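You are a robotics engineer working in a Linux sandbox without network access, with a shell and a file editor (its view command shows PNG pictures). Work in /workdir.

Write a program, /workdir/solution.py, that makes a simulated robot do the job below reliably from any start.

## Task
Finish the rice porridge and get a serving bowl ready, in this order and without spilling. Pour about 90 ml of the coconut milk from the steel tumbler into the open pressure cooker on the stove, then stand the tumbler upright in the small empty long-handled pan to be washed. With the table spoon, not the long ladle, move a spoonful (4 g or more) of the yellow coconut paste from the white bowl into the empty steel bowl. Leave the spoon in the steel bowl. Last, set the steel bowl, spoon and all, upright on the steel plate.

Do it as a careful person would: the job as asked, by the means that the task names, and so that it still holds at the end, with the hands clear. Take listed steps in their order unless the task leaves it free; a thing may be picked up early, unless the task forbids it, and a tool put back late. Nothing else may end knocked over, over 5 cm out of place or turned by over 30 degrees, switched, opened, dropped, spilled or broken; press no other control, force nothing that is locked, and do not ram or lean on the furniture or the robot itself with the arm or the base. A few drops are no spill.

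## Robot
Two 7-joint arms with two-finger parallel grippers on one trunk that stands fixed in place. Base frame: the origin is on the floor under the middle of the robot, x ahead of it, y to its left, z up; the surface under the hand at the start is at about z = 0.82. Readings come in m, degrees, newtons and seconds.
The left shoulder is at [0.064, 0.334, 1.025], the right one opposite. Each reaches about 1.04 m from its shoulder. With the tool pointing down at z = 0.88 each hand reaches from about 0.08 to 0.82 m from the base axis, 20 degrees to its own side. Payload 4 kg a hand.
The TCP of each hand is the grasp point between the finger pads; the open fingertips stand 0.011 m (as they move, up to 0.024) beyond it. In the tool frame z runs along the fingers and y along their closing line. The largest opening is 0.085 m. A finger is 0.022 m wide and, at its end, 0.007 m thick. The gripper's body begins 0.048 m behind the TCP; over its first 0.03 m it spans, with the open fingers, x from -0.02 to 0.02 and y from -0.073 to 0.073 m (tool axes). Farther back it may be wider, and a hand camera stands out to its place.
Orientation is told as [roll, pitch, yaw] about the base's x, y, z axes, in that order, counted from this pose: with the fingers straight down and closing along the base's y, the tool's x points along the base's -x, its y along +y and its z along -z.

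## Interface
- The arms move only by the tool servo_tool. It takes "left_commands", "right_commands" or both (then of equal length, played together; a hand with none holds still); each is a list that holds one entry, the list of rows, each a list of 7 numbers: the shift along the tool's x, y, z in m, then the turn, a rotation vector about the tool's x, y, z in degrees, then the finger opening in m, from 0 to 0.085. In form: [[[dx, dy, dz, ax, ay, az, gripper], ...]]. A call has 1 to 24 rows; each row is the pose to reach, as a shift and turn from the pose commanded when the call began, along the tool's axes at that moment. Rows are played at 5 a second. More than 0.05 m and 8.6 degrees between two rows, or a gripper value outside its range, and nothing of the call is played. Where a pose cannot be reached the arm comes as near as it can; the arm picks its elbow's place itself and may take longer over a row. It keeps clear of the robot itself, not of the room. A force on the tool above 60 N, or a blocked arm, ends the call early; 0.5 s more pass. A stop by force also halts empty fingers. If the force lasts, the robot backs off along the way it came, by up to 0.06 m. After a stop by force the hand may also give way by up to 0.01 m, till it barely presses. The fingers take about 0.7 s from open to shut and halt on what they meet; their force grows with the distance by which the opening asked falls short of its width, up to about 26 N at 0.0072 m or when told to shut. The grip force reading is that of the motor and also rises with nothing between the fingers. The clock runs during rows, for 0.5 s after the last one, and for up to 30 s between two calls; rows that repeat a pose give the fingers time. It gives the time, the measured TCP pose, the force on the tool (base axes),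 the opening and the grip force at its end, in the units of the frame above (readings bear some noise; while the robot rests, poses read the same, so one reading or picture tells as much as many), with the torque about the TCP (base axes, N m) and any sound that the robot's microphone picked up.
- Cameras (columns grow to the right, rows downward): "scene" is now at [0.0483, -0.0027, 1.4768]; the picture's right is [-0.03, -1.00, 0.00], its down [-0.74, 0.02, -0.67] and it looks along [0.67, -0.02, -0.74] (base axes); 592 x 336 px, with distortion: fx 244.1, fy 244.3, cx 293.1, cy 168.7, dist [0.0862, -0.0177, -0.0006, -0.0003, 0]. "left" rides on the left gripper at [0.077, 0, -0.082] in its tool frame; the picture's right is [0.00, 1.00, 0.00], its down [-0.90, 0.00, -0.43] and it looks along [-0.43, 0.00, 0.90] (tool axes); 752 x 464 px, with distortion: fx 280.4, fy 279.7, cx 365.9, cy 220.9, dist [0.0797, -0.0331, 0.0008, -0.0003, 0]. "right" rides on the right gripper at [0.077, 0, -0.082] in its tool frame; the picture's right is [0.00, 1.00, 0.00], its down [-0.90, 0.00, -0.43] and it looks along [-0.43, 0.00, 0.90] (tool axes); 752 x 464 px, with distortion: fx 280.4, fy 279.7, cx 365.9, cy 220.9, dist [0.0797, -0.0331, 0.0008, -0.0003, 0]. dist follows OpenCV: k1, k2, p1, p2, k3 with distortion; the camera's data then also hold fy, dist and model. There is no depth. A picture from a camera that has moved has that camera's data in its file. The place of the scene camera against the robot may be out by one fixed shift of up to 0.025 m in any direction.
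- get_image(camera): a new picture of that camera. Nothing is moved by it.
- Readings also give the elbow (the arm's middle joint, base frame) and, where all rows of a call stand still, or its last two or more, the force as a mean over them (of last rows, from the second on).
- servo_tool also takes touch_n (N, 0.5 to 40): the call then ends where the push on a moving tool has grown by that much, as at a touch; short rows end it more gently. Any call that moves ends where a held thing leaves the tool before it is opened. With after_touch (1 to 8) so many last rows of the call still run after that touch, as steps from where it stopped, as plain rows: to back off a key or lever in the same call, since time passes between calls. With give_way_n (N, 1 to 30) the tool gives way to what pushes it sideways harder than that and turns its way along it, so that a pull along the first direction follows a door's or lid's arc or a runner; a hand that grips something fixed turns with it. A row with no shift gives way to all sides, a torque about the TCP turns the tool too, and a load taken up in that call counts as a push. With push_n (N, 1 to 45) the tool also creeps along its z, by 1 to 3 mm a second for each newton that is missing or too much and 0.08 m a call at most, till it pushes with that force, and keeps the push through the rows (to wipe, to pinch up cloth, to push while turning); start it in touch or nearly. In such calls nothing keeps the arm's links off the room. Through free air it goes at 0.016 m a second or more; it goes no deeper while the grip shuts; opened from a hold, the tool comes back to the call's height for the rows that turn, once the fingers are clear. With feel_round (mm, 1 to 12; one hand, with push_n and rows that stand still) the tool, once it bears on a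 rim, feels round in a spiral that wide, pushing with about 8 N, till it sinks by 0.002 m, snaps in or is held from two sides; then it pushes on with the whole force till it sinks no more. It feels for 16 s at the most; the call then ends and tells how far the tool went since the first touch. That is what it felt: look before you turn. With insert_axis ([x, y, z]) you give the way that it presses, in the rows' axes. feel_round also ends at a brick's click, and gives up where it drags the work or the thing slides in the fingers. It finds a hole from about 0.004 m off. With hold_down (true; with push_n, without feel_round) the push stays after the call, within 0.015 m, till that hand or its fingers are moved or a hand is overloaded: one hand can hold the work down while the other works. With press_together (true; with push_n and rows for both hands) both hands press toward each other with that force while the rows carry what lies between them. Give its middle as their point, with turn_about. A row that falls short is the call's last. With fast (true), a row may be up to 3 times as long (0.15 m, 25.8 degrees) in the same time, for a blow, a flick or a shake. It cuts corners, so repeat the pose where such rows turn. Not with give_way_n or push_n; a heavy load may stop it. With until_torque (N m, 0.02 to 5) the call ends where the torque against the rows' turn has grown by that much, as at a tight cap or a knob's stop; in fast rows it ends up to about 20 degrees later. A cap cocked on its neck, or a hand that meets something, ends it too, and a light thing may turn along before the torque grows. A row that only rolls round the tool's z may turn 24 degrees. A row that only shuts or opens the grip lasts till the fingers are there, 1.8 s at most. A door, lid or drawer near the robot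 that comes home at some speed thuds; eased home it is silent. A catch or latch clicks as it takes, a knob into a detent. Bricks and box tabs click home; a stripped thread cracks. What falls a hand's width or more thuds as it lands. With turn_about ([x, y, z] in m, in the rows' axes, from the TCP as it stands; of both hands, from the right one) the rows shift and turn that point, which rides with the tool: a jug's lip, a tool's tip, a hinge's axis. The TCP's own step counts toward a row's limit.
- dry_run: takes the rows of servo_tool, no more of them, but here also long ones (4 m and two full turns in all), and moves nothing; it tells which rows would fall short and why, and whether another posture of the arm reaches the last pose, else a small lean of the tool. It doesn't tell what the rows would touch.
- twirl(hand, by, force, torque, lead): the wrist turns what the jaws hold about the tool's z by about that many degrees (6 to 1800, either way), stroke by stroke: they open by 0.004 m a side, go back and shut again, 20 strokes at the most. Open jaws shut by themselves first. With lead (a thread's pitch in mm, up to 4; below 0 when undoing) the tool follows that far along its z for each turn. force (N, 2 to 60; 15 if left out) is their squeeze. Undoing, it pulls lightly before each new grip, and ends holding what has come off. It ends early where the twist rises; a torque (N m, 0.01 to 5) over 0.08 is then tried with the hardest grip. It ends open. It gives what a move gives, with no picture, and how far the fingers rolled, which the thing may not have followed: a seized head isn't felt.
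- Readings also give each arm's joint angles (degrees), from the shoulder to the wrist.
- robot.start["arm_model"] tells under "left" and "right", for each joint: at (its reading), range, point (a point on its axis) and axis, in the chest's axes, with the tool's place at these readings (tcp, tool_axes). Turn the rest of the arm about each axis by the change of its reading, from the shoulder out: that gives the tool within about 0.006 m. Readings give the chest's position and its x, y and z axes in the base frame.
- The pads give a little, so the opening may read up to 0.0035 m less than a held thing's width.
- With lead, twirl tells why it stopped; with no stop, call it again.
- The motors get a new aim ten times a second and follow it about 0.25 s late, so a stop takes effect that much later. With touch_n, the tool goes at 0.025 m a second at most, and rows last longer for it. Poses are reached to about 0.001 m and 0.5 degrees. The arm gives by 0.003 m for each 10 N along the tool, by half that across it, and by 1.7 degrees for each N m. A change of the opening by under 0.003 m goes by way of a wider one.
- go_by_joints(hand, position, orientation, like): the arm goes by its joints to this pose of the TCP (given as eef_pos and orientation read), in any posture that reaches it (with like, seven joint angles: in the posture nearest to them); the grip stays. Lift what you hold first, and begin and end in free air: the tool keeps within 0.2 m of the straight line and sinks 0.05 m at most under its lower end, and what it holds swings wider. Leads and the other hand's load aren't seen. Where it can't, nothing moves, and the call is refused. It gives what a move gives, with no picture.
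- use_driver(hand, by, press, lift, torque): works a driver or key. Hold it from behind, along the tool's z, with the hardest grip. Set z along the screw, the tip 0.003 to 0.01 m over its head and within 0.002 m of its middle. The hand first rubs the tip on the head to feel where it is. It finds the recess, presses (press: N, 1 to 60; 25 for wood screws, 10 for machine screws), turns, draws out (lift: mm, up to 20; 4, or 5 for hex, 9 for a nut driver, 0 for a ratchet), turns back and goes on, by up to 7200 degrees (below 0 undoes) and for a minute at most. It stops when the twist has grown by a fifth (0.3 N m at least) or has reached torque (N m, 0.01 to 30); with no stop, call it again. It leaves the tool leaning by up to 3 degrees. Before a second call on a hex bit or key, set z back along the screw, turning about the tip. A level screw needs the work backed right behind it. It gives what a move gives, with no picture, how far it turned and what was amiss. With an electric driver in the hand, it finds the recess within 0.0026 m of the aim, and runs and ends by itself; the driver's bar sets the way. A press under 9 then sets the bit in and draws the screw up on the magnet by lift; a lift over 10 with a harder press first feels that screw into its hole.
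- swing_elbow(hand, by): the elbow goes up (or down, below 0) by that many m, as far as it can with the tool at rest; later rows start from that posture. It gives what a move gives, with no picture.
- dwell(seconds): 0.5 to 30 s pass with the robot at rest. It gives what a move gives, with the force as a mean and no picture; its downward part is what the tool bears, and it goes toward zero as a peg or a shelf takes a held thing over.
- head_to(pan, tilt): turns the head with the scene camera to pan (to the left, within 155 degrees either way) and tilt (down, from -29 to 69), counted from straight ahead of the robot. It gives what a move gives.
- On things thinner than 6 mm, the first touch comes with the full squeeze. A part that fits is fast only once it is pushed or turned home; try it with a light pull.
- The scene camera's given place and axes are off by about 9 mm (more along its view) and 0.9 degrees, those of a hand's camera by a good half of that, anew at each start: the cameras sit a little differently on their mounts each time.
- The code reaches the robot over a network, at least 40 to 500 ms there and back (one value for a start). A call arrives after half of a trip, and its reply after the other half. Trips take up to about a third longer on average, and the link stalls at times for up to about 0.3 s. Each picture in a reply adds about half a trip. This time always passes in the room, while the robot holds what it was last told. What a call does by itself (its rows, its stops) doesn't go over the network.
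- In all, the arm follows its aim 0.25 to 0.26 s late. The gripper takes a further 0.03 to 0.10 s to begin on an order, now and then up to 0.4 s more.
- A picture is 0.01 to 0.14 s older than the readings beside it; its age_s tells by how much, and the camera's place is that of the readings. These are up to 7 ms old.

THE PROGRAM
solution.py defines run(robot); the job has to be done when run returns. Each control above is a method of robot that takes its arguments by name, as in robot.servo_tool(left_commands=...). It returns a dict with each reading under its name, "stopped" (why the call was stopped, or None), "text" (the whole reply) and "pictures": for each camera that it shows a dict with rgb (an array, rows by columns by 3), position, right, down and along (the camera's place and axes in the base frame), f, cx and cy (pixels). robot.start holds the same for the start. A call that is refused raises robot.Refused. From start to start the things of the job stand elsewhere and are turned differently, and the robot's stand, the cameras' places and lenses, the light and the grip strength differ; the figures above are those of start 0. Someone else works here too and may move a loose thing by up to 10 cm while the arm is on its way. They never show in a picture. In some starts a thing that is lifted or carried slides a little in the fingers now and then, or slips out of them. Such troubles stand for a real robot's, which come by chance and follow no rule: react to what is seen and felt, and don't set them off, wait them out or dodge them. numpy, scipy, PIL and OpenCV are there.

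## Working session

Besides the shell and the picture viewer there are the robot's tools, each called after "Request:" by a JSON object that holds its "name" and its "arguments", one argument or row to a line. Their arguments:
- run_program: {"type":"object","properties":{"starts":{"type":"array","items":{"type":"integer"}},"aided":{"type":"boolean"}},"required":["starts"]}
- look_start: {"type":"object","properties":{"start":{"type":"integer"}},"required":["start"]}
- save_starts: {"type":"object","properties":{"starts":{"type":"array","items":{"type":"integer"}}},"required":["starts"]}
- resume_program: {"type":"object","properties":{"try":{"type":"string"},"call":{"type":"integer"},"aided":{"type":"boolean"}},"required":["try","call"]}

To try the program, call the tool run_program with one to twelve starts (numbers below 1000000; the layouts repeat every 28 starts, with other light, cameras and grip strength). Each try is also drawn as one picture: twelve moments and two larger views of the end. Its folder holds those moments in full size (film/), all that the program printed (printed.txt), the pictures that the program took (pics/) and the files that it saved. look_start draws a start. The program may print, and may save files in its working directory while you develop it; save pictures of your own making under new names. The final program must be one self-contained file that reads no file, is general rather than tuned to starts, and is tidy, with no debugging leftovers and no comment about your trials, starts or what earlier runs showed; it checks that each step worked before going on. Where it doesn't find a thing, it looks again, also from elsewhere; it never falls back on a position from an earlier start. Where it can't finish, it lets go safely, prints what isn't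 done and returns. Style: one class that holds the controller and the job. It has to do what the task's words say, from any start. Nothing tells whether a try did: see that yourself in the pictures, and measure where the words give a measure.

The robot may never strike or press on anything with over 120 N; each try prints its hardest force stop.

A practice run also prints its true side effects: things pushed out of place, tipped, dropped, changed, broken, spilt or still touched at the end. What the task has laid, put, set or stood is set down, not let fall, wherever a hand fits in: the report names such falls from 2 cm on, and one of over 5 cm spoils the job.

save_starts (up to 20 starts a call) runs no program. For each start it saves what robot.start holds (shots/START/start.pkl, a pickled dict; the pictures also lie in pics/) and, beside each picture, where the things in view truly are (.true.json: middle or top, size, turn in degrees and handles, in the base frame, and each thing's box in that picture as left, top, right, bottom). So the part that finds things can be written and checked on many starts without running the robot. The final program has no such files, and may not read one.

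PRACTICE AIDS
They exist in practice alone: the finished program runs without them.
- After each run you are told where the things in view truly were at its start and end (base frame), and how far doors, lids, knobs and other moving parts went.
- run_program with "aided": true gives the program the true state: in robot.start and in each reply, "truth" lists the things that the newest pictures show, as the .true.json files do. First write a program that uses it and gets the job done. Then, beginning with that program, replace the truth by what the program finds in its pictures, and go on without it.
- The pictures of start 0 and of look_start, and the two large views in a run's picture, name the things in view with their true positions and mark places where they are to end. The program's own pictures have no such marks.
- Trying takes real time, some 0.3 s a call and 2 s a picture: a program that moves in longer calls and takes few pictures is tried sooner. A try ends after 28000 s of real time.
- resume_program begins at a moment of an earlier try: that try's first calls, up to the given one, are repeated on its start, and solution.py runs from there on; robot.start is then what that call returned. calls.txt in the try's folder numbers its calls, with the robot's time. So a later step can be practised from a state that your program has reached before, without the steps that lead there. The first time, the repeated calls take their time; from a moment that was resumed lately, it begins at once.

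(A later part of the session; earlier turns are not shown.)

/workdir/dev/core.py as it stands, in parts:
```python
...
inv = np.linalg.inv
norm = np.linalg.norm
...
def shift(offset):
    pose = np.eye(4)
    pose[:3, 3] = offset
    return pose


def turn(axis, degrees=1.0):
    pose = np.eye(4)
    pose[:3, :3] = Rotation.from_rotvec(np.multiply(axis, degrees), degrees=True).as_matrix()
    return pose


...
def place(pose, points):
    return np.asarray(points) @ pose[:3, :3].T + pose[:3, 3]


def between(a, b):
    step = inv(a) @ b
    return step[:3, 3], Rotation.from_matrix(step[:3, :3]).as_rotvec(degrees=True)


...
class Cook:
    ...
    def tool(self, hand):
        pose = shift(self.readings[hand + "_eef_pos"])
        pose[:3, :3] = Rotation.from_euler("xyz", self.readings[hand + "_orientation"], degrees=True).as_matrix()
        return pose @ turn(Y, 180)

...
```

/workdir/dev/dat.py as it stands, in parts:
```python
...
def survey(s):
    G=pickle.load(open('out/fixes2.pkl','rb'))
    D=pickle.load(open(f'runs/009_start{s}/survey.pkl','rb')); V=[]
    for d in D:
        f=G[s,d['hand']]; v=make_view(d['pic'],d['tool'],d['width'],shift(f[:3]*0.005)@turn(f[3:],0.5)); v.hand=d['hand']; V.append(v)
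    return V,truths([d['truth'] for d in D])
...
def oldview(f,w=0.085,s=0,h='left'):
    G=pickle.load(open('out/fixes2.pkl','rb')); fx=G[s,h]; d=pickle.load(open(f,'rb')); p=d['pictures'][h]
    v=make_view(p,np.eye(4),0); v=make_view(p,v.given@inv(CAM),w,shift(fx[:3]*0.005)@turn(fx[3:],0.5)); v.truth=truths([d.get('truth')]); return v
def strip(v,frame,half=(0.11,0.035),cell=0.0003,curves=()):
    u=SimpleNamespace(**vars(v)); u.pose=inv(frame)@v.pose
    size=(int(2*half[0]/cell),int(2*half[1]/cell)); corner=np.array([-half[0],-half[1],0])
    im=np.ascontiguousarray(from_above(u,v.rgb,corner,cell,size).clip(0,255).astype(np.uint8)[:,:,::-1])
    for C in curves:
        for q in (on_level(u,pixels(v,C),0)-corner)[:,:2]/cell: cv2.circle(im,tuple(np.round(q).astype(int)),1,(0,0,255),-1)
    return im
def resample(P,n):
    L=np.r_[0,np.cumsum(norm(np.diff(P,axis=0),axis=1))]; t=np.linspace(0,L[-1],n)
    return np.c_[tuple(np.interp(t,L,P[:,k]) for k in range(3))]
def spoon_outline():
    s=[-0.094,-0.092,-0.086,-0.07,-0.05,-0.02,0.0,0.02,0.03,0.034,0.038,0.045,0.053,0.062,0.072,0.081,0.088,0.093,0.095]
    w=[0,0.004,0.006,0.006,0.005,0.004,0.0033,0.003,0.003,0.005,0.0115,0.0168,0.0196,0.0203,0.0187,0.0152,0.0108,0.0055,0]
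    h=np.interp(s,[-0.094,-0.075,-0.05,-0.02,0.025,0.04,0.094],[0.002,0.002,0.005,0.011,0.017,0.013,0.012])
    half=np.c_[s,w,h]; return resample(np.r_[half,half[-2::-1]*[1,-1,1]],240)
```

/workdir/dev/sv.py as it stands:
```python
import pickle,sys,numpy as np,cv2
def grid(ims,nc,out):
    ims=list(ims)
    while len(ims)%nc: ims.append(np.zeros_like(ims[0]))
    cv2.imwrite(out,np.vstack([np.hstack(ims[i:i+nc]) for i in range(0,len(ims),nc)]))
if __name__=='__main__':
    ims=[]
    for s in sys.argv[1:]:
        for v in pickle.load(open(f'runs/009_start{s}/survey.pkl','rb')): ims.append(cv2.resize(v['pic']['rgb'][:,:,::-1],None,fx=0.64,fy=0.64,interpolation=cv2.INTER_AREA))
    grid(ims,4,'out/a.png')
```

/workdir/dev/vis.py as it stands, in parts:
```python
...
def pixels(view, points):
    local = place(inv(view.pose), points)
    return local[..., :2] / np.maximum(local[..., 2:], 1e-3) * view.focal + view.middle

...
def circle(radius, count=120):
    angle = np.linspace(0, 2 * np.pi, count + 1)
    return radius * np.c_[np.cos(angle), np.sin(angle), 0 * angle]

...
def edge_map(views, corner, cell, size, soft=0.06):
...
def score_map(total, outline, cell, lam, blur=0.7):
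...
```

View /workdir/out/a.png

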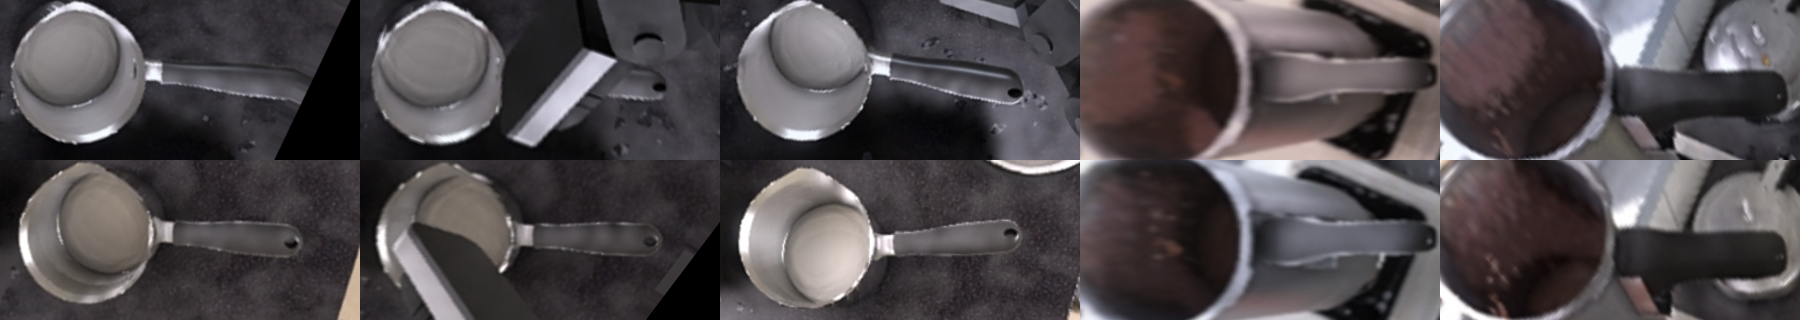

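```bash
cd /workdir && cat > dev/t3.py <<'E'
from dat import *
O=spoon_outline(); bowl=O[O[:,0]>0.034]; i=np.argmax(O[:,0]>0.034); stem=np.r_[O[-i:],O[1:i]]
ims=[]
for s in range(12):
    V,T=survey(s); t=time.time()
    corner=np.array([0.15,-0.75,0.83]); cell=0.0025; size=(260,600)
    E=edge_map(V,corner,cell,size,0.06)
    yaws=np.arange(-180,180,5)
    A=np.array([[score_map(E,place(turn(Z,y),p),cell,1.0) for p in (bowl,stem)] for y in yaws]).clip(0)
    P=corner+np.dstack([*np.meshgrid(np.arange(size[0]),np.arange(size[1])),np.zeros(size[::-1])])*cell
    d=norm((P-T['spoon'][0])[...,:2],axis=2); line=''
    for S in (np.sqrt(A[:,0]*A[:,1]),A[:,0]**0.7*A[:,1]**0.3,A[:,0]*0.7+0.3*A[:,1]):
        S=S.max(0)
        i=np.unravel_index(np.argmax(S*(d<0.02)),S.shape); j=np.unravel_index(np.argmax(S*(d>0.03)),S.shape)
        line+='%.2f/%.2f %.2f,%.2f | '%(S[i],S[j],*P[j][:2])
    for n,h,r0,r1,w in(('pan',0.9,0.09,0.21,0.014),('cooker',1.062,0.11,0.27,0.016)):
        c=np.array([*T[n][0][:2],h]); E=edge_map(V,c-[0.3,0.3,0],0.0025,(241,241),0.06)
        H=resample(np.array([[r0,w,0],[r1,w,0],[r1,-w,0],[r0,-w,0]]),200); ys=np.arange(-180,180,3)
        sc=np.array([score_map(E,place(turn(Z,y),H),0.0025,1.0,1.2)[120,120] for y in ys]); k=sc.argmax(); want=T[n][1] if n=='pan' else 157
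        e=(ys-want+180)%360-180
        line+='%s %d %.2f/%.2f '%(n,e[k],sc[abs(e)<8].max(),sc[abs(e)>15].max())
    print(s,line,'%.1f'%(time.time()-t))
E
python3 dev/t3.py
```

```text
0 0.49/0.31 0.71,-0.13 | 0.54/0.30 0.41,0.17 | 0.55/0.41 0.39,0.19 | pan 2 0.20/0.05 cooker -1 0.22/0.11  9.0
1 0.48/0.33 0.40,-0.64 | 0.56/0.33 0.40,-0.64 | 0.59/0.48 0.47,0.05 | pan 1 0.25/0.15 cooker 131 0.13/0.17  8.2
2 0.48/0.30 0.41,-0.64 | 0.54/0.30 0.40,-0.64 | 0.56/0.40 0.44,-0.03 | pan 0 0.29/0.12 cooker -1 0.17/0.16  6.8
3 0.44/0.33 0.40,-0.58 | 0.52/0.32 0.40,-0.58 | 0.55/0.43 0.52,0.05 | pan -2 0.20/0.08 cooker 131 0.14/0.17  8.5
4 0.43/0.35 0.76,-0.08 | 0.50/0.30 0.76,-0.08 | 0.53/0.44 0.34,0.39 | pan -1 0.21/0.06 cooker -1 0.21/0.15  9.0
5 0.47/0.27 0.23,-0.12 | 0.54/0.35 0.35,0.35 | 0.57/0.44 0.35,0.35 | pan 1 0.23/0.06 cooker -1 0.18/0.17  9.1
6 0.43/0.31 0.40,-0.64 | 0.50/0.29 0.40,-0.64 | 0.54/0.44 0.37,0.42 | pan 1 0.31/0.10 cooker 131 0.14/0.18  7.7
7 0.52/0.29 0.76,-0.05 | 0.56/0.29 0.76,-0.05 | 0.58/0.42 0.36,0.15 | pan 0 0.16/0.07 cooker -1 0.18/0.13  7.5
8 0.45/0.33 0.41,-0.58 | 0.52/0.31 0.43,-0.58 | 0.55/0.40 0.62,0.15 | pan -1 0.23/0.11 cooker 131 0.15/0.19  8.2
9 0.54/0.34 0.76,-0.11 | 0.57/0.31 0.35,-0.58 | 0.58/0.41 0.35,0.18 | pan 0 0.28/0.11 cooker -1 0.22/0.13  6.7
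10 0.48/0.30 0.34,-0.21 | 0.55/0.31 0.40,-0.69 | 0.57/0.44 0.37,0.38 | pan 1 0.23/0.06 cooker 131 0.16/0.17  6.8
11 0.46/0.33 0.76,-0.19 | 0.52/0.31 0.30,0.14 | 0.55/0.44 0.30,0.14 | pan 0 0.14/0.06 cooker -1 0.18/0.17  7.0
```

```bash
cd /workdir && cat > dev/t3.py <<'E'
from dat import *
for s in range(12):
    V,T=survey(s); t=time.time(); line=''
    for n,h,r0,r1,w in(('pan',0.9,0.09,0.21,0.014),('cooker',1.062,0.11,0.27,0.016),('cooker',1.062,0.11,0.27,0.019),('cooker',1.055,0.11,0.27,0.019)):
        c=np.array([*T[n][0][:2],h]); E=edge_map(V,c-[0.3,0.3,0],0.004,(151,151),0.06)
        H=[resample(np.array([[r0,k*w,0],[r1,k*w,0]]),100) for k in(1,-1)]; ys=np.arange(-180,180,2)
        sc=np.array([[score_map(E,place(turn(Z,y),p),0.004,1.0,0.7)[75,75] for p in H] for y in ys]).clip(0).prod(1)**.5; k=sc.argmax(); want=T[n][1] if n=='pan' else 157
        e=(ys-want+180)%360-180
        line+='%s %d %.2f/%.2f '%(n,e[k],sc[abs(e)<8].max(),sc[abs(e)>15].max())
    print(s,line,'%.1f'%(time.time()-t))
E
python3 dev/t3.py
```

```text
0 pan 2 0.34/0.06 cooker -1 0.28/0.19 cooker -1 0.19/0.19 cooker -1 0.29/0.17  12.7
1 pan 0 0.40/0.24 cooker 131 0.17/0.24 cooker 131 0.15/0.21 cooker -1 0.24/0.18  10.0
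2 pan 0 0.35/0.15 cooker 129 0.23/0.24 cooker 131 0.21/0.21 cooker -1 0.30/0.18  10.3
3 pan -3 0.27/0.14 cooker 129 0.17/0.25 cooker 129 0.16/0.22 cooker -1 0.26/0.19  10.9
4 pan 0 0.36/0.08 cooker -1 0.24/0.23 cooker -1 0.21/0.21 cooker -1 0.32/0.17  10.2
5 pan 3 0.33/0.09 cooker 131 0.22/0.27 cooker 131 0.20/0.25 cooker -1 0.26/0.20  10.3
6 pan 1 0.39/0.19 cooker 131 0.19/0.25 cooker 131 0.18/0.22 cooker -1 0.30/0.19  10.0
7 pan 2 0.26/0.09 cooker 135 0.21/0.21 cooker -1 0.21/0.20 cooker -1 0.30/0.17  12.6
8 pan -1 0.39/0.11 cooker 131 0.17/0.27 cooker 129 0.17/0.23 cooker -1 0.25/0.20  10.9
9 pan 10 0.31/0.17 cooker -1 0.26/0.20 cooker -1 0.22/0.18 cooker -1 0.32/0.17  11.9
10 pan 0 0.35/0.12 cooker 129 0.22/0.27 cooker 129 0.20/0.24 cooker -1 0.30/0.21  11.3
11 pan 0 0.19/0.11 cooker 133 0.20/0.23 cooker 135 0.20/0.22 cooker -1 0.28/0.18  12.2
```

```bash
cd /workdir && python3 - <<'E'
import re
s=open('dev/core.py').read()
s=s.replace('''    pose = np.eye(4)
    pose[:3, 3] = offset
''','''    pose = np.tile(np.eye(4), np.shape(offset)[:-1] + (1, 1))
    pose[..., :3, 3] = offset
''').replace('''    pose = np.eye(4)
    pose[:3, :3] = Rotation.from_rotvec(np.multiply(axis, degrees), degrees=True).as_matrix()
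''','''    rotation = np.multiply(axis, degrees)
    pose = shift(0 * rotation)
    pose[..., :3, :3] = Rotation.from_rotvec(rotation, degrees=True).as_matrix()
''').replace('''    return np.asarray(points) @ pose[:3, :3].T + pose[:3, 3]
''','''    if pose.ndim == 3:
        return points @ pose[:, :3, :3].transpose(0, 2, 1) + pose[:, None, :3, 3]
    return points @ pose[:3, :3].T + pose[:3, 3]
''')
open('dev/core.py','w').write(s)
E
cat >> dev/vis.py <<'E'

def thin_edges(view, soft=0.04):
    shade = cv2.GaussianBlur(np.log(view.grey + 20), (0, 0), 0.9)
    lin = cv2.GaussianBlur(view.grey, (0, 0), 0.9)
    dy, dx = np.gradient(lin)
    size = np.hypot(dx, dy) + 1e-6
    rows, cols = np.indices(size.shape, np.float32)
    crest = np.all([size >= cv2.remap(size, cols + s * dx / size, rows + s * dy / size, cv2.INTER_LINEAR) for s in (1, -1)], axis=0)
    weight = crest * view.free / (size**2 + (soft * (lin + 20)) ** 2)
    return np.dstack([(dx**2 - dy**2) * weight, 2 * dx * dy * weight, view.free]).astype(np.float32)

def rate(views, outlines, blur=1.0, each=False):
    total = []
    for view in views:
        if not hasattr(view, 'edges'): view.edges = thin_edges(view)
        spots = pixels(view, outlines).astype(np.float32)
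        step = np.diff(spots, axis=-2); angle = 2 * np.arctan2(step[..., 1], step[..., 0])
        found = cv2.remap(cv2.GaussianBlur(view.edges, (0, 0), blur), spots[:, :-1] + step / 2, None, cv2.INTER_LINEAR)
        total.append([-2.5 * blur * np.mean(found[..., 0] * np.cos(angle) + found[..., 1] * np.sin(angle), axis=-1), found[..., 2].mean(axis=-1)])
    if each: return np.array(total)
    edge, seen = np.sum(total, axis=0)
    return edge / (seen + 0.3)

def settle(views, outline, pose, spans):
    count = int(2400 ** (1 / np.count_nonzero(spans))) // 2 * 2 + 1
    steps = np.array(list(itertools.product(*[np.linspace(-span, span, min(count,41) if span else 1) for span in spans])))
    middle = np.zeros(6)
    for part, blur in ((1, 2.5), (0.4, 1.5), (0.15, 1.0)):
        tried = middle + steps * part
        poses = pose @ shift(tried[:, :3]) @ turn(tried[:, 3:])
        scores = rate(views, place(poses, outline), blur)
        middle = tried[scores.argmax()]
    return poses[scores.argmax()], scores.max()
E
cat > dev/t4.py <<'E'
from dat import *
import glob
O=resample(spoon_outline(),120); ims=[]
nominal=shift([0.024,0,0.035])@turn(X,180)@turn(Y,30)@shift([0,0,-0.009])
for f in ['s4l','s5l','k0al','k0bl','k0cl','k1cl','k2cl','k3al','k3bl','k3cl','k4cl','k5cl']:
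    v=oldview(f'runs/008_start0/{f}.pkl',0.0102); t=time.time()
    v.free[:]=cv2.erode((v.free|1)*np.uint8(1),np.ones((5,5)),borderValue=0)
    P0=v.tool@nominal@shift([0.062,0,0.012])
    P,sc=settle([v],O-[0.062,0,0.012],P0,[0.012,0.003,0.025,0,12,0])
    d=between(P0,P); Q=P@shift([-0.062,0,-0.012]); c=place(Q,np.array([0,0,0.009]))
    print(f,d[0]*1000,d[1],'%.2f'%sc,(c-v.truth['spoon'][0])*1000,'%.1f'%(time.time()-t))
    ims.append(strip(v,Q@shift(Z*0.012),curves=[place(Q,O)],cell=0.0004))
grid(ims,3,'out/a.png')
for s in range(12):
    V,T=survey(s); line=''
    for n,H in(('pan',[[0.09,0.011,0.89],[0.19,0.016,0.91],[0.213,0.01,0.914]]),('cooker',[[0.11,0.019,1.055],[0.27,0.018,1.055]])):
        H=np.array(H); H=resample(np.r_[H,H[::-1]*[1,-1,1]],60); ys=np.arange(-180,180,1.)
        r=rate(V,place(shift([*T[n][0][:2],0])@turn(ys[:,None]*Z),H),2.0,True)
        want=T[n][1] if n=='pan' else 157; e=(ys-want+180)%360-180
        for sc in (r[:,0].sum(0)/(r[:,1].sum(0)+0.3),(np.sqrt(r[:,0].clip(0)*r[:,1]).sum(0)/(r[:,1].sum(0)+0.3))**2):
            line+='%s %d %.2f/%.2f '%(n,e[sc.argmax()],sc[abs(e)<8].max(),sc[abs(e)>15].max())
    print(s,line)
E
python3 dev/t4.py
```

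```text
s4l [ 2.2  -0.4  -1.25] [-0.  -2.6 -0. ] 0.49 [ 3.041  1.129 -4.966] 0.1
s5l [ 2.8 -0.4 -2.5] [ 0. -5.  0.] 0.49 [ 3.366  1.478 -8.315] 0.1
k0al [ 1.6   -0.15  -3.333] [ 0.   3.2 -0. ] 0.39 [ 2.734  0.265 -0.87 ] 0.1
k0bl [ 2.4 -0.4 -5. ] [0.  1.6 0. ] 0.43 [ 1.715  2.333 -4.267] 0.1
k0cl [1.   0.   1.25] [-0.   1.8  0. ] 0.42 [1.83  1.216 2.066] 0.1
k1cl [ 2.     0.15  -2.083] [ 0.  -5.4  0. ] 0.44 [ 0.909  1.013 -8.538] 0.1
k2cl [ 2.2   0.15 -1.25] [-0. -5. -0.] 0.42 [ 1.742  1.751 -8.193] 0.1
k3al [-0.2  -0.15  2.5 ] [-0.  -0.2 -0. ] 0.37 [ 0.422 -0.329  1.484] 0.1
k3bl [1.   0.   1.25] [0.  1.6 0. ] 0.36 [0.675 0.37  1.998] 0.1
k3cl [ 2.8   0.15 -1.25] [-0. -5.  0.] 0.43 [ 1.703  2.833 -7.924] 0.1
k4cl [ 2.8   0.3  -1.25] [ 0. -5. -0.] 0.42 [ 1.501  2.742 -8.427] 0.1
k5cl [ 1.   -0.    1.25] [-0.   1.6 -0. ] 0.39 [1.769 0.844 1.358] 0.1
0 pan 0 0.78/0.08 pan 0 0.71/0.06 cooker -1 0.43/0.31 cooker -1 0.39/0.26 
1 pan 0 0.64/0.20 pan 0 0.59/0.17 cooker -1 0.47/0.39 cooker -2 0.41/0.34 
2 pan -1 0.88/0.10 pan -1 0.81/0.08 cooker -1 0.50/0.40 cooker -1 0.45/0.35 
3 pan -1 0.75/0.19 pan -1 0.67/0.16 cooker -1 0.51/0.40 cooker -1 0.45/0.35 
4 pan 0 0.59/0.08 pan 0 0.54/0.07 cooker -1 0.47/0.31 cooker -1 0.43/0.27 
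5 pan 0 0.85/0.14 pan 0 0.77/0.11 cooker -1 0.49/0.38 cooker -1 0.44/0.33 
6 pan -1 0.86/0.17 pan -1 0.80/0.16 cooker -1 0.50/0.40 cooker -1 0.43/0.34 
7 pan 0 0.59/0.11 pan 1 0.50/0.08 cooker -1 0.53/0.33 cooker -1 0.47/0.29 
8 pan -1 0.74/0.11 pan -1 0.69/0.10 cooker -1 0.52/0.40 cooker -1 0.46/0.34 
9 pan -1 0.89/0.12 pan -1 0.83/0.09 cooker -1 0.47/0.33 cooker -1 0.42/0.29 
10 pan -1 0.73/0.19 pan -1 0.67/0.16 cooker -1 0.49/0.40 cooker -1 0.42/0.35 
11 pan 1 0.66/0.10 pan 1 0.62/0.08 cooker -1 0.47/0.34 cooker -1 0.42/0.29 
```

View /workdir/out/a.png

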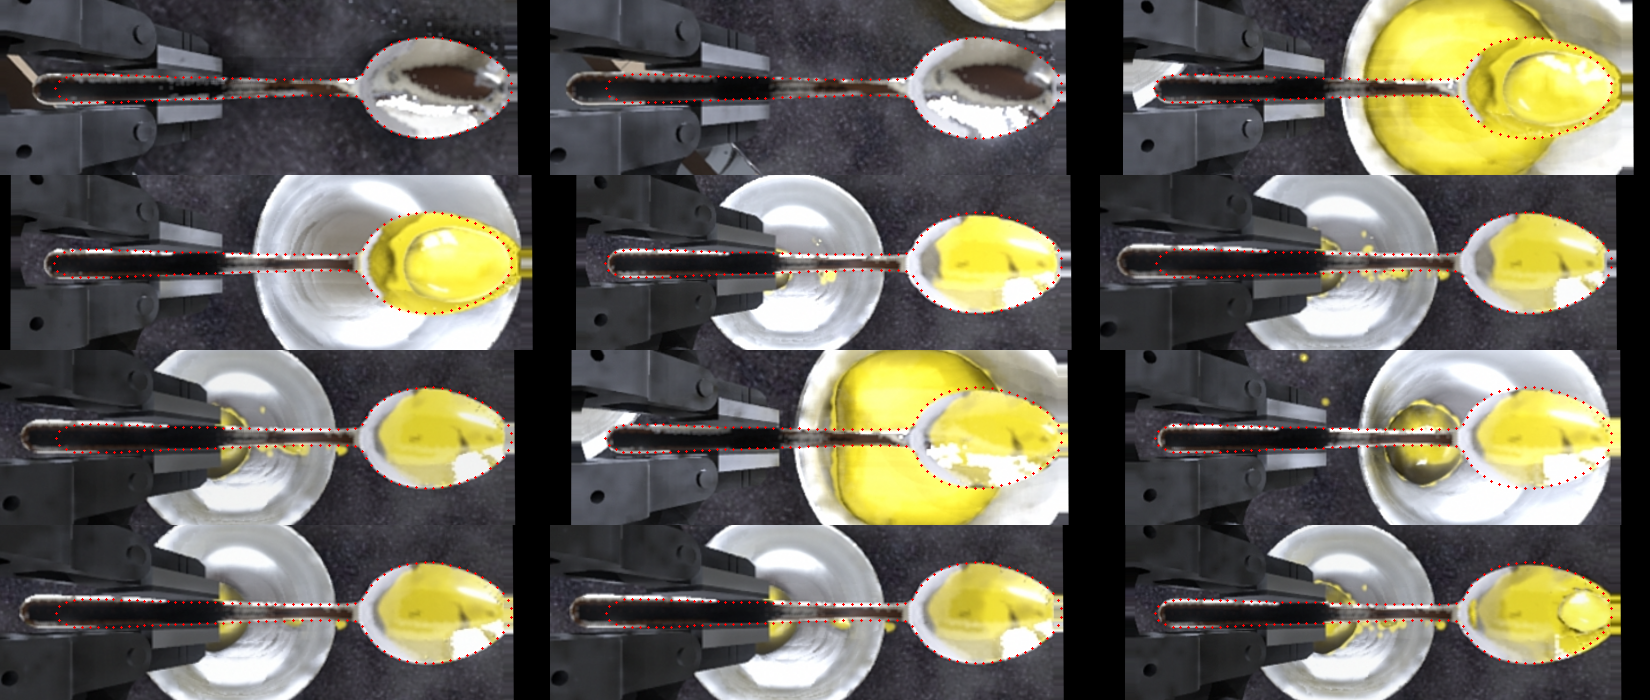

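```bash
cd /workdir && ls runs/00[345]_start0/*.pkl | sed 's/runs\///' | tr '\n' ' '; python3 - <<'E'
import numpy as np
from scipy.optimize import brentq
def vol(level,tilt=0,r0=0.0337,k=0.083,H=0.089):
    d=(np.arange(400)+.5)*H/400; r=r0-k*d
    if tilt: u=np.clip((r0-d/np.tan(np.radians(tilt)))/r,-1,1); return (r*r*(np.arccos(u)-u*np.sqrt(1-u*u))).sum()*H/400*1e6
    return (np.pi*r*r*(d>level)).sum()*H/400*1e6
print(vol(0.0317),[(t,round(vol(0,t),1),round(vol(0.0317)-vol(0,t),1)) for t in(44,47,50,54,58,62,66,67.5,70)])
E
```

```text
003_start0/a0.pkl 003_start0/a1.pkl 003_start0/a10.pkl 003_start0/a11.pkl 003_start0/a12.pkl 003_start0/a2.pkl 003_start0/a3.pkl 003_start0/a4.pkl 003_start0/a5.pkl 003_start0/a6.pkl 003_start0/a7.pkl 003_start0/a8.pkl 003_start0/a9.pkl 003_start0/l35.pkl 003_start0/l40.pkl 003_start0/l45.pkl 003_start0/l50.pkl 003_start0/l55.pkl 003_start0/l6.pkl 003_start0/l60.pkl 003_start0/l7.pkl 003_start0/p35.pkl 003_start0/p40.pkl 003_start0/p45.pkl 003_start0/p50.pkl 003_start0/p55.pkl 003_start0/p60.pkl 003_start0/q35.pkl 003_start0/q40.pkl 003_start0/q45.pkl 003_start0/q50.pkl 003_start0/q55.pkl 003_start0/q60.pkl 004_start0/a0.pkl 004_start0/a1.pkl 004_start0/a10.pkl 004_start0/a11.pkl 004_start0/a12.pkl 004_start0/a2.pkl 004_start0/a3.pkl 004_start0/a4.pkl 004_start0/a5.pkl 004_start0/a6.pkl 004_start0/a7.pkl 004_start0/a8.pkl 004_start0/a9.pkl 004_start0/c0.pkl 004_start0/c1.pkl 004_start0/l42.pkl 004_start0/l46.pkl 004_start0/l50.pkl 004_start0/l54.pkl 004_start0/l58.pkl 004_start0/l6.pkl 004_start0/l62.pkl 004_start0/l66.pkl 004_start0/l7.pkl 004_start0/l70.pkl 004_start0/p42.pkl 004_start0/p46.pkl 004_start0/p50.pkl 004_start0/p54.pkl 004_start0/p58.pkl 004_start0/p62.pkl 004_start0/p66.pkl 004_start0/p70.pkl 004_start0/q42.pkl 004_start0/q46.pkl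 004_start0/q50.pkl 004_start0/q54.pkl 004_start0/q58.pkl 004_start0/q62.pkl 004_start0/q66.pkl 004_start0/q70.pkl 005_start0/r0.pkl 005_start0/r1.pkl 005_start0/r2.pkl 005_start0/s0.pkl 005_start0/s1.pkl 005_start0/s2.pkl 005_start0/s3.pkl 005_start0/s4.pkl 005_start0/s5.pkl 005_start0/s6.pkl 148.83942566623168 [(44, np.float64(149.6), np.float64(-0.8)), (47, np.float64(139.6), np.float64(9.2)), (50, np.float64(128.7), np.float64(20.2)), (54, np.float64(112.4), np.float64(36.4)), (58, np.float64(93.8), np.float64(55.1)), (62, np.float64(74.7), np.float64(74.2)), (66, np.float64(56.6), np.float64(92.2)), (67.5, np.float64(50.2), np.float64(98.6)), (70, np.float64(40.2), np.float64(108.7))]
```

```bash
cd /workdir && cat > dev/t4.py <<'E'
from dat import *
ims=[]
for f in ['004_start0/a2','004_start0/a3','004_start0/a4','004_start0/a5','004_start0/a6','004_start0/a7','004_start0/a8','004_start0/a9','004_start0/a10','004_start0/a11','003_start0/a7','003_start0/a8']:
    v=oldview(f'runs/{f}.pkl',0.067,0,'right')
    if 'tumbler' not in v.truth: continue
    c=v.truth['tumbler'][0]; hd=np.degrees(np.arctan2(*v.tool[1::-1,2]))
    P0=shift(c+Z*0.045)@turn(Z,hd)
    P,sc=settle([v],circle(0.0352),P0,[0.01,0.004,0.015,0,8,0]); d=between(P0,P)
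    D=np.arange(0.01,0.085,0.0004); L=np.array([place(P,-Z*x)+circle(0.0337-0.083*x) for x in D]); r=rate([v],L,1.0); k=r.argmax()
    print(f,d[0]*1000,d[1],'%.2f'%sc,'level %.4f %.2f / %.2f'%(D[k],r[k],r[abs(D-D[k])>0.004].max()),place(inv(v.tool),P[:3,3]))
    ims.append(strip(v,P,(0.06,0.05),0.00027,curves=[place(P,circle(0.0352,40)),L[k][::3]]))
grid(ims,4,'out/a.png')
E
python3 dev/t4.py
```

```text
004_start0/a2 [ 3.333 -0.8    0.   ] [-0.     5.733  0.   ] 0.56 level 0.0320 0.56 / 0.21 [ 0.026 -0.    -0.015]
004_start0/a3 [ 3.333 -0.533  0.   ] [ 0.     5.333 -0.   ] 0.62 level 0.0320 0.57 / 0.22 [ 0.026  0.    -0.015]
004_start0/a4 [-0.333 -0.8    1.25 ] [-0.   0.4  0. ] 0.58 level 0.0328 0.59 / 0.27 [ 0.025  0.    -0.018]
004_start0/a5 [ 0.5  -0.6  -5.75] [-0.  -3.2  0. ] 0.46 level 0.0364 0.38 / 0.38 [ 0.02   0.    -0.013]
004_start0/a6 [  2.5     5.267 -10.   ] [ 0.    -4.667 -0.   ] 0.15 level 0.0372 0.17 / 0.10 [ 0.017  0.014 -0.005]
004_start0/a7 [-2.833 -0.667 -4.5  ] [-0.    -8.933 -0.   ] 0.39 level 0.0848 0.18 / 0.15 [ 0.019  0.    -0.016]
004_start0/a8 [ 0.333 -0.733  0.75 ] [ 0.     2.933 -0.   ] 0.60 level 0.0640 0.30 / 0.29 [ 0.026  0.    -0.016]
004_start0/a9 [ 2. -1.  0.] [-0.   4.4 -0. ] 0.57 level 0.0604 0.26 / 0.23 [ 0.026  0.    -0.015]
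004_start0/a10 [ 0.    -1.133  0.   ] [ 0.     0.133 -0.   ] 0.43 level 0.0684 0.40 / 0.27 [ 0.024  0.001 -0.016]
004_start0/a11 [-0.    -1.533  0.   ] [ 0.    -1.067 -0.   ] 0.43 level 0.0692 0.37 / 0.26 [ 0.024  0.001 -0.017]
003_start0/a7 [10.5   -0.333 -8.5  ] [-0.     4.933 -0.   ] 0.39 level 0.0340 0.29 / 0.15 [ 0.008  0.    -0.015]
003_start0/a8 [11.333 -1.267 -6.25 ] [-0.     1.733 -0.   ] 0.41 level 0.0556 0.18 / 0.14 [ 0.01   0.002 -0.016]
```

View /workdir/out/a.png

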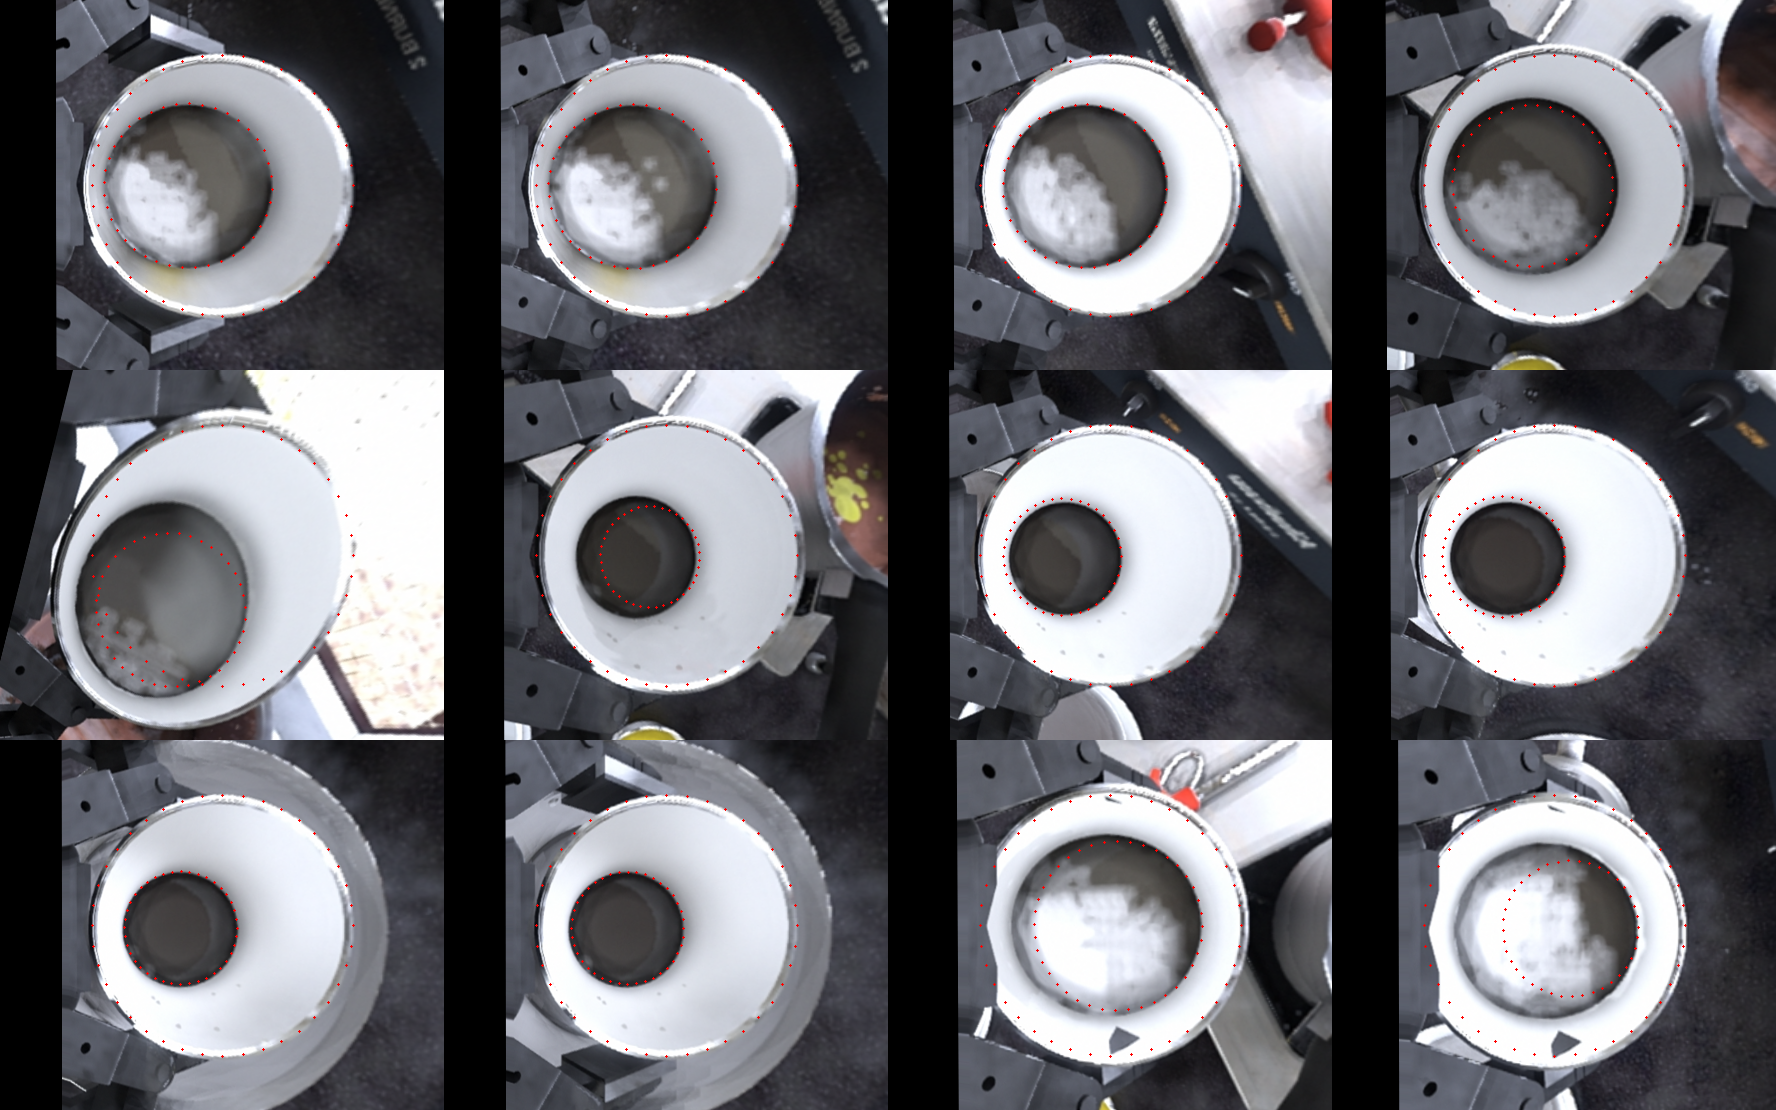

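```bash
cd /workdir && cat >> dev/vis.py <<'E'

def rate(views, outlines, gap=1.0, brighter=1, each=False):
    total = []
    for view in views:
        spots = pixels(view, outlines).astype(np.float32)
        step = np.diff(spots, axis=1)
        middle, forward = spots[:, :-1] + step / 2, gap * step / (norm(step, axis=2, keepdims=True) + 1e-6)
        grey = cv2.GaussianBlur(view.grey, (0, 0), 0.6 * gap)
        def contrast(offset):
            rise = np.subtract(*(cv2.remap(grey, middle + k * offset, None, cv2.INTER_LINEAR, borderMode=cv2.BORDER_REPLICATE) for k in (1, -1)))
            return rise / (abs(rise) + 20)
        inward = contrast(forward[..., ::-1] * np.float32([1, -1]))
        seen = cv2.remap(view.free, middle, None, cv2.INTER_NEAREST)
        edge = np.where(brighter, brighter * inward, abs(inward) - abs(contrast(forward)))
        total.append([np.mean(edge * seen, axis=1), seen.mean(axis=1)])
    if each: return np.array(total)
    edge, seen = np.sum(total, axis=0)
    return edge / (seen + 0.1)

def settle(views, outline, pose, spans, brighter=1, pull=0.0):
    count = int(2400 ** (1 / np.count_nonzero(spans))) // 2 * 2 + 1
    steps = np.array(list(itertools.product(*[np.linspace(-1, 1, min(count,41)) if span else [0] for span in spans])))
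    middle = np.zeros(6)
    for part, gap in ((1, 3), (0.4, 1.5), (0.15, 1.0)):
        tried = middle + steps * part
        poses = pose @ shift((tried * spans)[:, :3]) @ turn((tried * spans)[:, 3:])
        scores = rate(views, place(poses, outline), gap, brighter)
        best = np.argmax(scores - pull * norm(tried, axis=1))
        middle = tried[best]
    return poses[best], scores[best]
E
cat > dev/t4.py <<'E'
from dat import *
ims=[]
for f in ['004_start0/a2','004_start0/a3','004_start0/a4','004_start0/a5','004_start0/a7','004_start0/a8','004_start0/a9','004_start0/a10','004_start0/a11']:
    v=oldview(f'runs/{f}.pkl',0.067,0,'right'); v.free[8:-8,8:-8]=1
    c=v.truth['tumbler'][0]; hd=np.degrees(np.arctan2(*v.tool[1::-1,2]))
    P0=shift(c+Z*0.045)@turn(Z,hd)
    P,sc=settle([v],circle(0.0358),P0,[0.012,0.004,0.015,0,0,0]); d=between(P0,P)
    L,s2=settle([v],circle(0.03),P@shift(-0.055*Z),[0.014,0.004,0.04,0,0,0],-1)
    eye=v.pose[:3,3]; at=lambda k:eye+k*(L[:3,3]-eye)
    k=brentq(lambda k:0.03*k-(0.0337-0.083*norm(at(k)-P[:3,3])),0.7,1.3); ax=place(inv(P),at(k))
    print(f,d[0]*1000,'%.2f %.2f'%(sc,s2),'level %.4f'%norm(ax),np.degrees(ax[:2]/ax[2]),place(inv(v.tool),P[:3,3]))
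    ims.append(strip(v,P,(0.06,0.05),0.00033,curves=[place(P,circle(0.0358,40)),place(L,circle(0.03,40))]))
grid(ims,5,'out/a.png')
O=resample(spoon_outline(),120)[::-1]; ims=[]
nominal=shift([0.024,0,0.035])@turn(X,180)@turn(Y,30)@shift([0,0,-0.009]); G=np.array([-0.038,0,0.007])
br=(O[1:,0]>0.036)*1
for f in ['s4l','s5l','k0al','k0bl','k0cl','k1cl','k2cl','k3al','k3bl','k3cl','k4cl','k5cl']:
    v=oldview(f'runs/008_start0/{f}.pkl',0.0102); t=time.time()
    v.free[5:-5,5:-5]=1
    P0=v.tool@nominal@shift(G)
    P,sc=settle([v],O-G,P0,[0.012,0.002,0,0,12,0],br)
    d=between(P0,P); Q=P@shift(-G); c=place(Q,np.array([0,0,0.009]))
    print(f,d[0]*1000,d[1],'%.2f'%sc,(c-v.truth['spoon'][0])*1000,'%.1f'%(time.time()-t))
for s in range(0,12,3):
    V,T=survey(s); line=''
    for n,H in(('pan',[[0.09,0.011,0.89],[0.19,0.016,0.91],[0.213,0.01,0.914]]),('cooker',[[0.11,0.019,1.055],[0.27,0.018,1.055]])):
        H=np.array(H); H=resample(np.r_[H,H[::-1]*[1,-1,1]],60); ys=np.arange(-180,180,1.) if n=='pan' else np.arange(90,270.)
        for g in(1,2):
            sc=rate(V,place(shift([*T[n][0][:2],0])@turn(ys[:,None]*Z),H),g,0)
            want=T[n][1] if n=='pan' else 157; e=(ys-want+180)%360-180
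            line+='%s %d %.2f/%.2f '%(n,e[sc.argmax()],sc[abs(e)<8].max(),sc[abs(e)>15].max())
    print(s,line)
E
python3 dev/t4.py
```

```text
004_start0/a2 [ 1.2   -0.933 -1.   ] 0.68 0.54 level 0.0303 [ 2.77  -1.483] [ 0.024 -0.    -0.016]
004_start0/a3 [ 1.2   -0.667 -1.   ] 0.69 0.54 level 0.0303 [ 2.781 -1.439] [ 0.024  0.001 -0.016]
004_start0/a4 [ 0.5   -1.    -0.625] 0.70 0.73 level 0.0314 [ 1.684 -0.389] [ 0.024  0.001 -0.016]
004_start0/a5 [ 0.2    0.2   -4.625] 0.57 0.69 level 0.0283 [0.762 1.377] [ 0.021 -0.001 -0.014]
004_start0/a7 [-0.3  0.2 -4. ] 0.55 0.73 level 0.0645 [0.034 0.646] [ 0.021 -0.001 -0.014]
004_start0/a8 [ 0.    -1.033 -1.   ] 0.65 0.76 level 0.0669 [ 0.575 -0.914] [ 0.024  0.001 -0.016]
004_start0/a9 [ 0.7   -1.167 -1.125] 0.66 0.77 level 0.0664 [ 0.166 -0.805] [ 0.024  0.001 -0.016]
004_start0/a10 [ 0.3   -0.967 -1.   ] 0.53 0.75 level 0.0658 [ 0.984 -0.607] [ 0.024  0.001 -0.016]
004_start0/a11 [ 0.8   -1.433 -1.   ] 0.50 0.74 level 0.0664 [ 0.559 -0.537] [ 0.024  0.001 -0.015]
s4l [ 1.4 -0.2 -0. ] [-0.  -0.6 -0. ] 0.44 [ 2.139  0.594 -0.51 ] 0.1
s5l [1.1   0.033 0.   ] [-0.  -0.6 -0. ] 0.41 [ 1.42   0.319 -0.025] 0.1
k0al [-0.8 -0.4  0. ] [ 0.   0.8 -0. ] 0.29 [ 1.189 -1.462 -1.536] 0.1
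k0bl [ 1.7   -0.717  0.   ] [-0.   2.3  0. ] 0.26 [ 1.967  1.709 -2.527] 0.1
k0cl [ 2.3   -0.167  0.   ] [-0.   0.6  0. ] 0.39 [ 2.101  2.253 -1.639] 0.1
k1cl [ 2.5   -0.167  0.   ] [0.  0.5 0. ] 0.39 [ 1.285  1.605 -0.991] 0.1
k2cl [ 2.    -0.167 -0.   ] [-0.   0.3 -0. ] 0.39 [ 2.057  1.603 -1.715] 0.1
k3al [ 1.8  -0.25  0.  ] [-0.   0.3 -0. ] 0.33 [ 1.976  0.94  -0.994] 0.1
k3bl [ 1.1    0.633 -0.   ] [ 0.  -1.2  0. ] 0.23 [ 0.05   0.554 -0.186] 0.1
k3cl [ 2.    -0.167  0.   ] [-0.  -0.5  0. ] 0.38 [ 1.947  2.073 -0.865] 0.1
k4cl [2.    0.417 0.   ] [-0.  -0.6 -0. ] 0.41 [ 1.295  2.036 -1.301] 0.1
k5cl [ 2.4   -0.033  0.   ] [-0.  -0.1 -0. ] 0.37 [ 1.927  2.037 -1.671] 0.1
0 pan 1 0.24/0.03 pan 1 0.22/0.03 cooker -64 0.17/0.17 cooker -66 0.21/0.24 
3 pan 0 0.24/0.06 pan 0 0.24/0.07 cooker -1 0.23/0.19 cooker -60 0.23/0.24 
6 pan -1 0.26/0.04 pan -1 0.31/0.06 cooker -1 0.20/0.17 cooker -59 0.21/0.23 
9 pan 0 0.25/0.05 pan 0 0.28/0.05 cooker -1 0.20/0.18 cooker -1 0.24/0.23 
```

View /workdir/out/a.png

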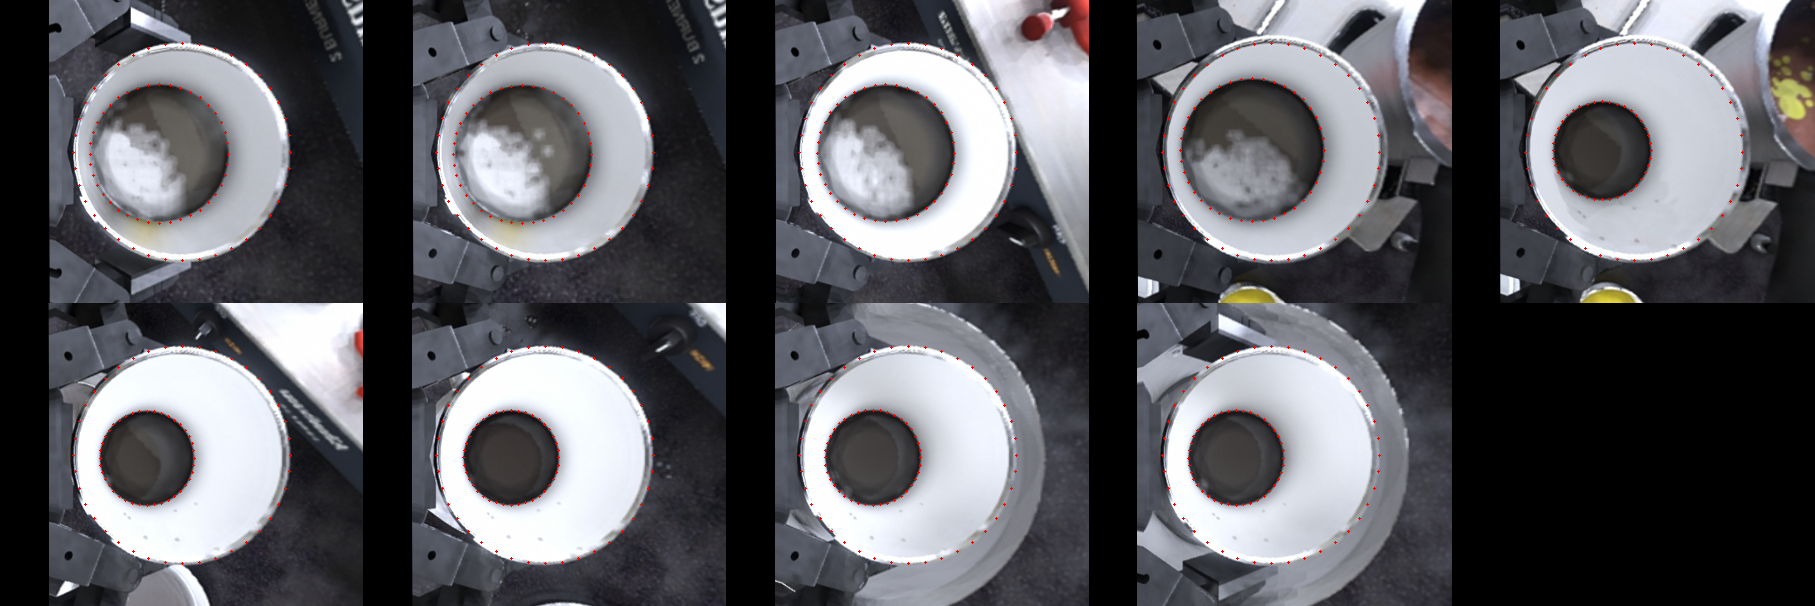

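```bash
cd /workdir && grep -n -A14 "def P\|def pour\|def tilt" dev/e4.py | head -40; cat > dev/t4.py <<'E'
from dat import *
ims=[]
for f in ['k1bl','k2bl','k3bl','k5bl','sidel','d0l']:
    v=oldview(f'runs/008_start0/{f}.pkl',0.0102); c=v.truth['steel bowl'][0]; F=shift([c[0],c[1],0.83])@turn(Z,84)
    im=strip(v,F,(0.06,0.06),0.0004); ims.append(im)
for im in ims[:6]:
    a=im[:,:,::-1].astype(float); y=(np.minimum(a[...,0],a[...,1])-a[...,2])/(a.max(2)+20); m=(y>0.2)
    print((m[:,:150].sum()*0.04**2).round(2),(m.sum()*0.04**2).round(2)); ims.append(np.dstack([m*255,(y>0.35)*255,(y>0.1)*255]).astype(np.uint8))
grid(ims,6,'out/a.png')
E
python3 dev/t4.py
```

```text
4.68 32.63
11.32 40.08
14.97 37.16
15.61 45.4
19.71 23.87
25.62 38.04
```

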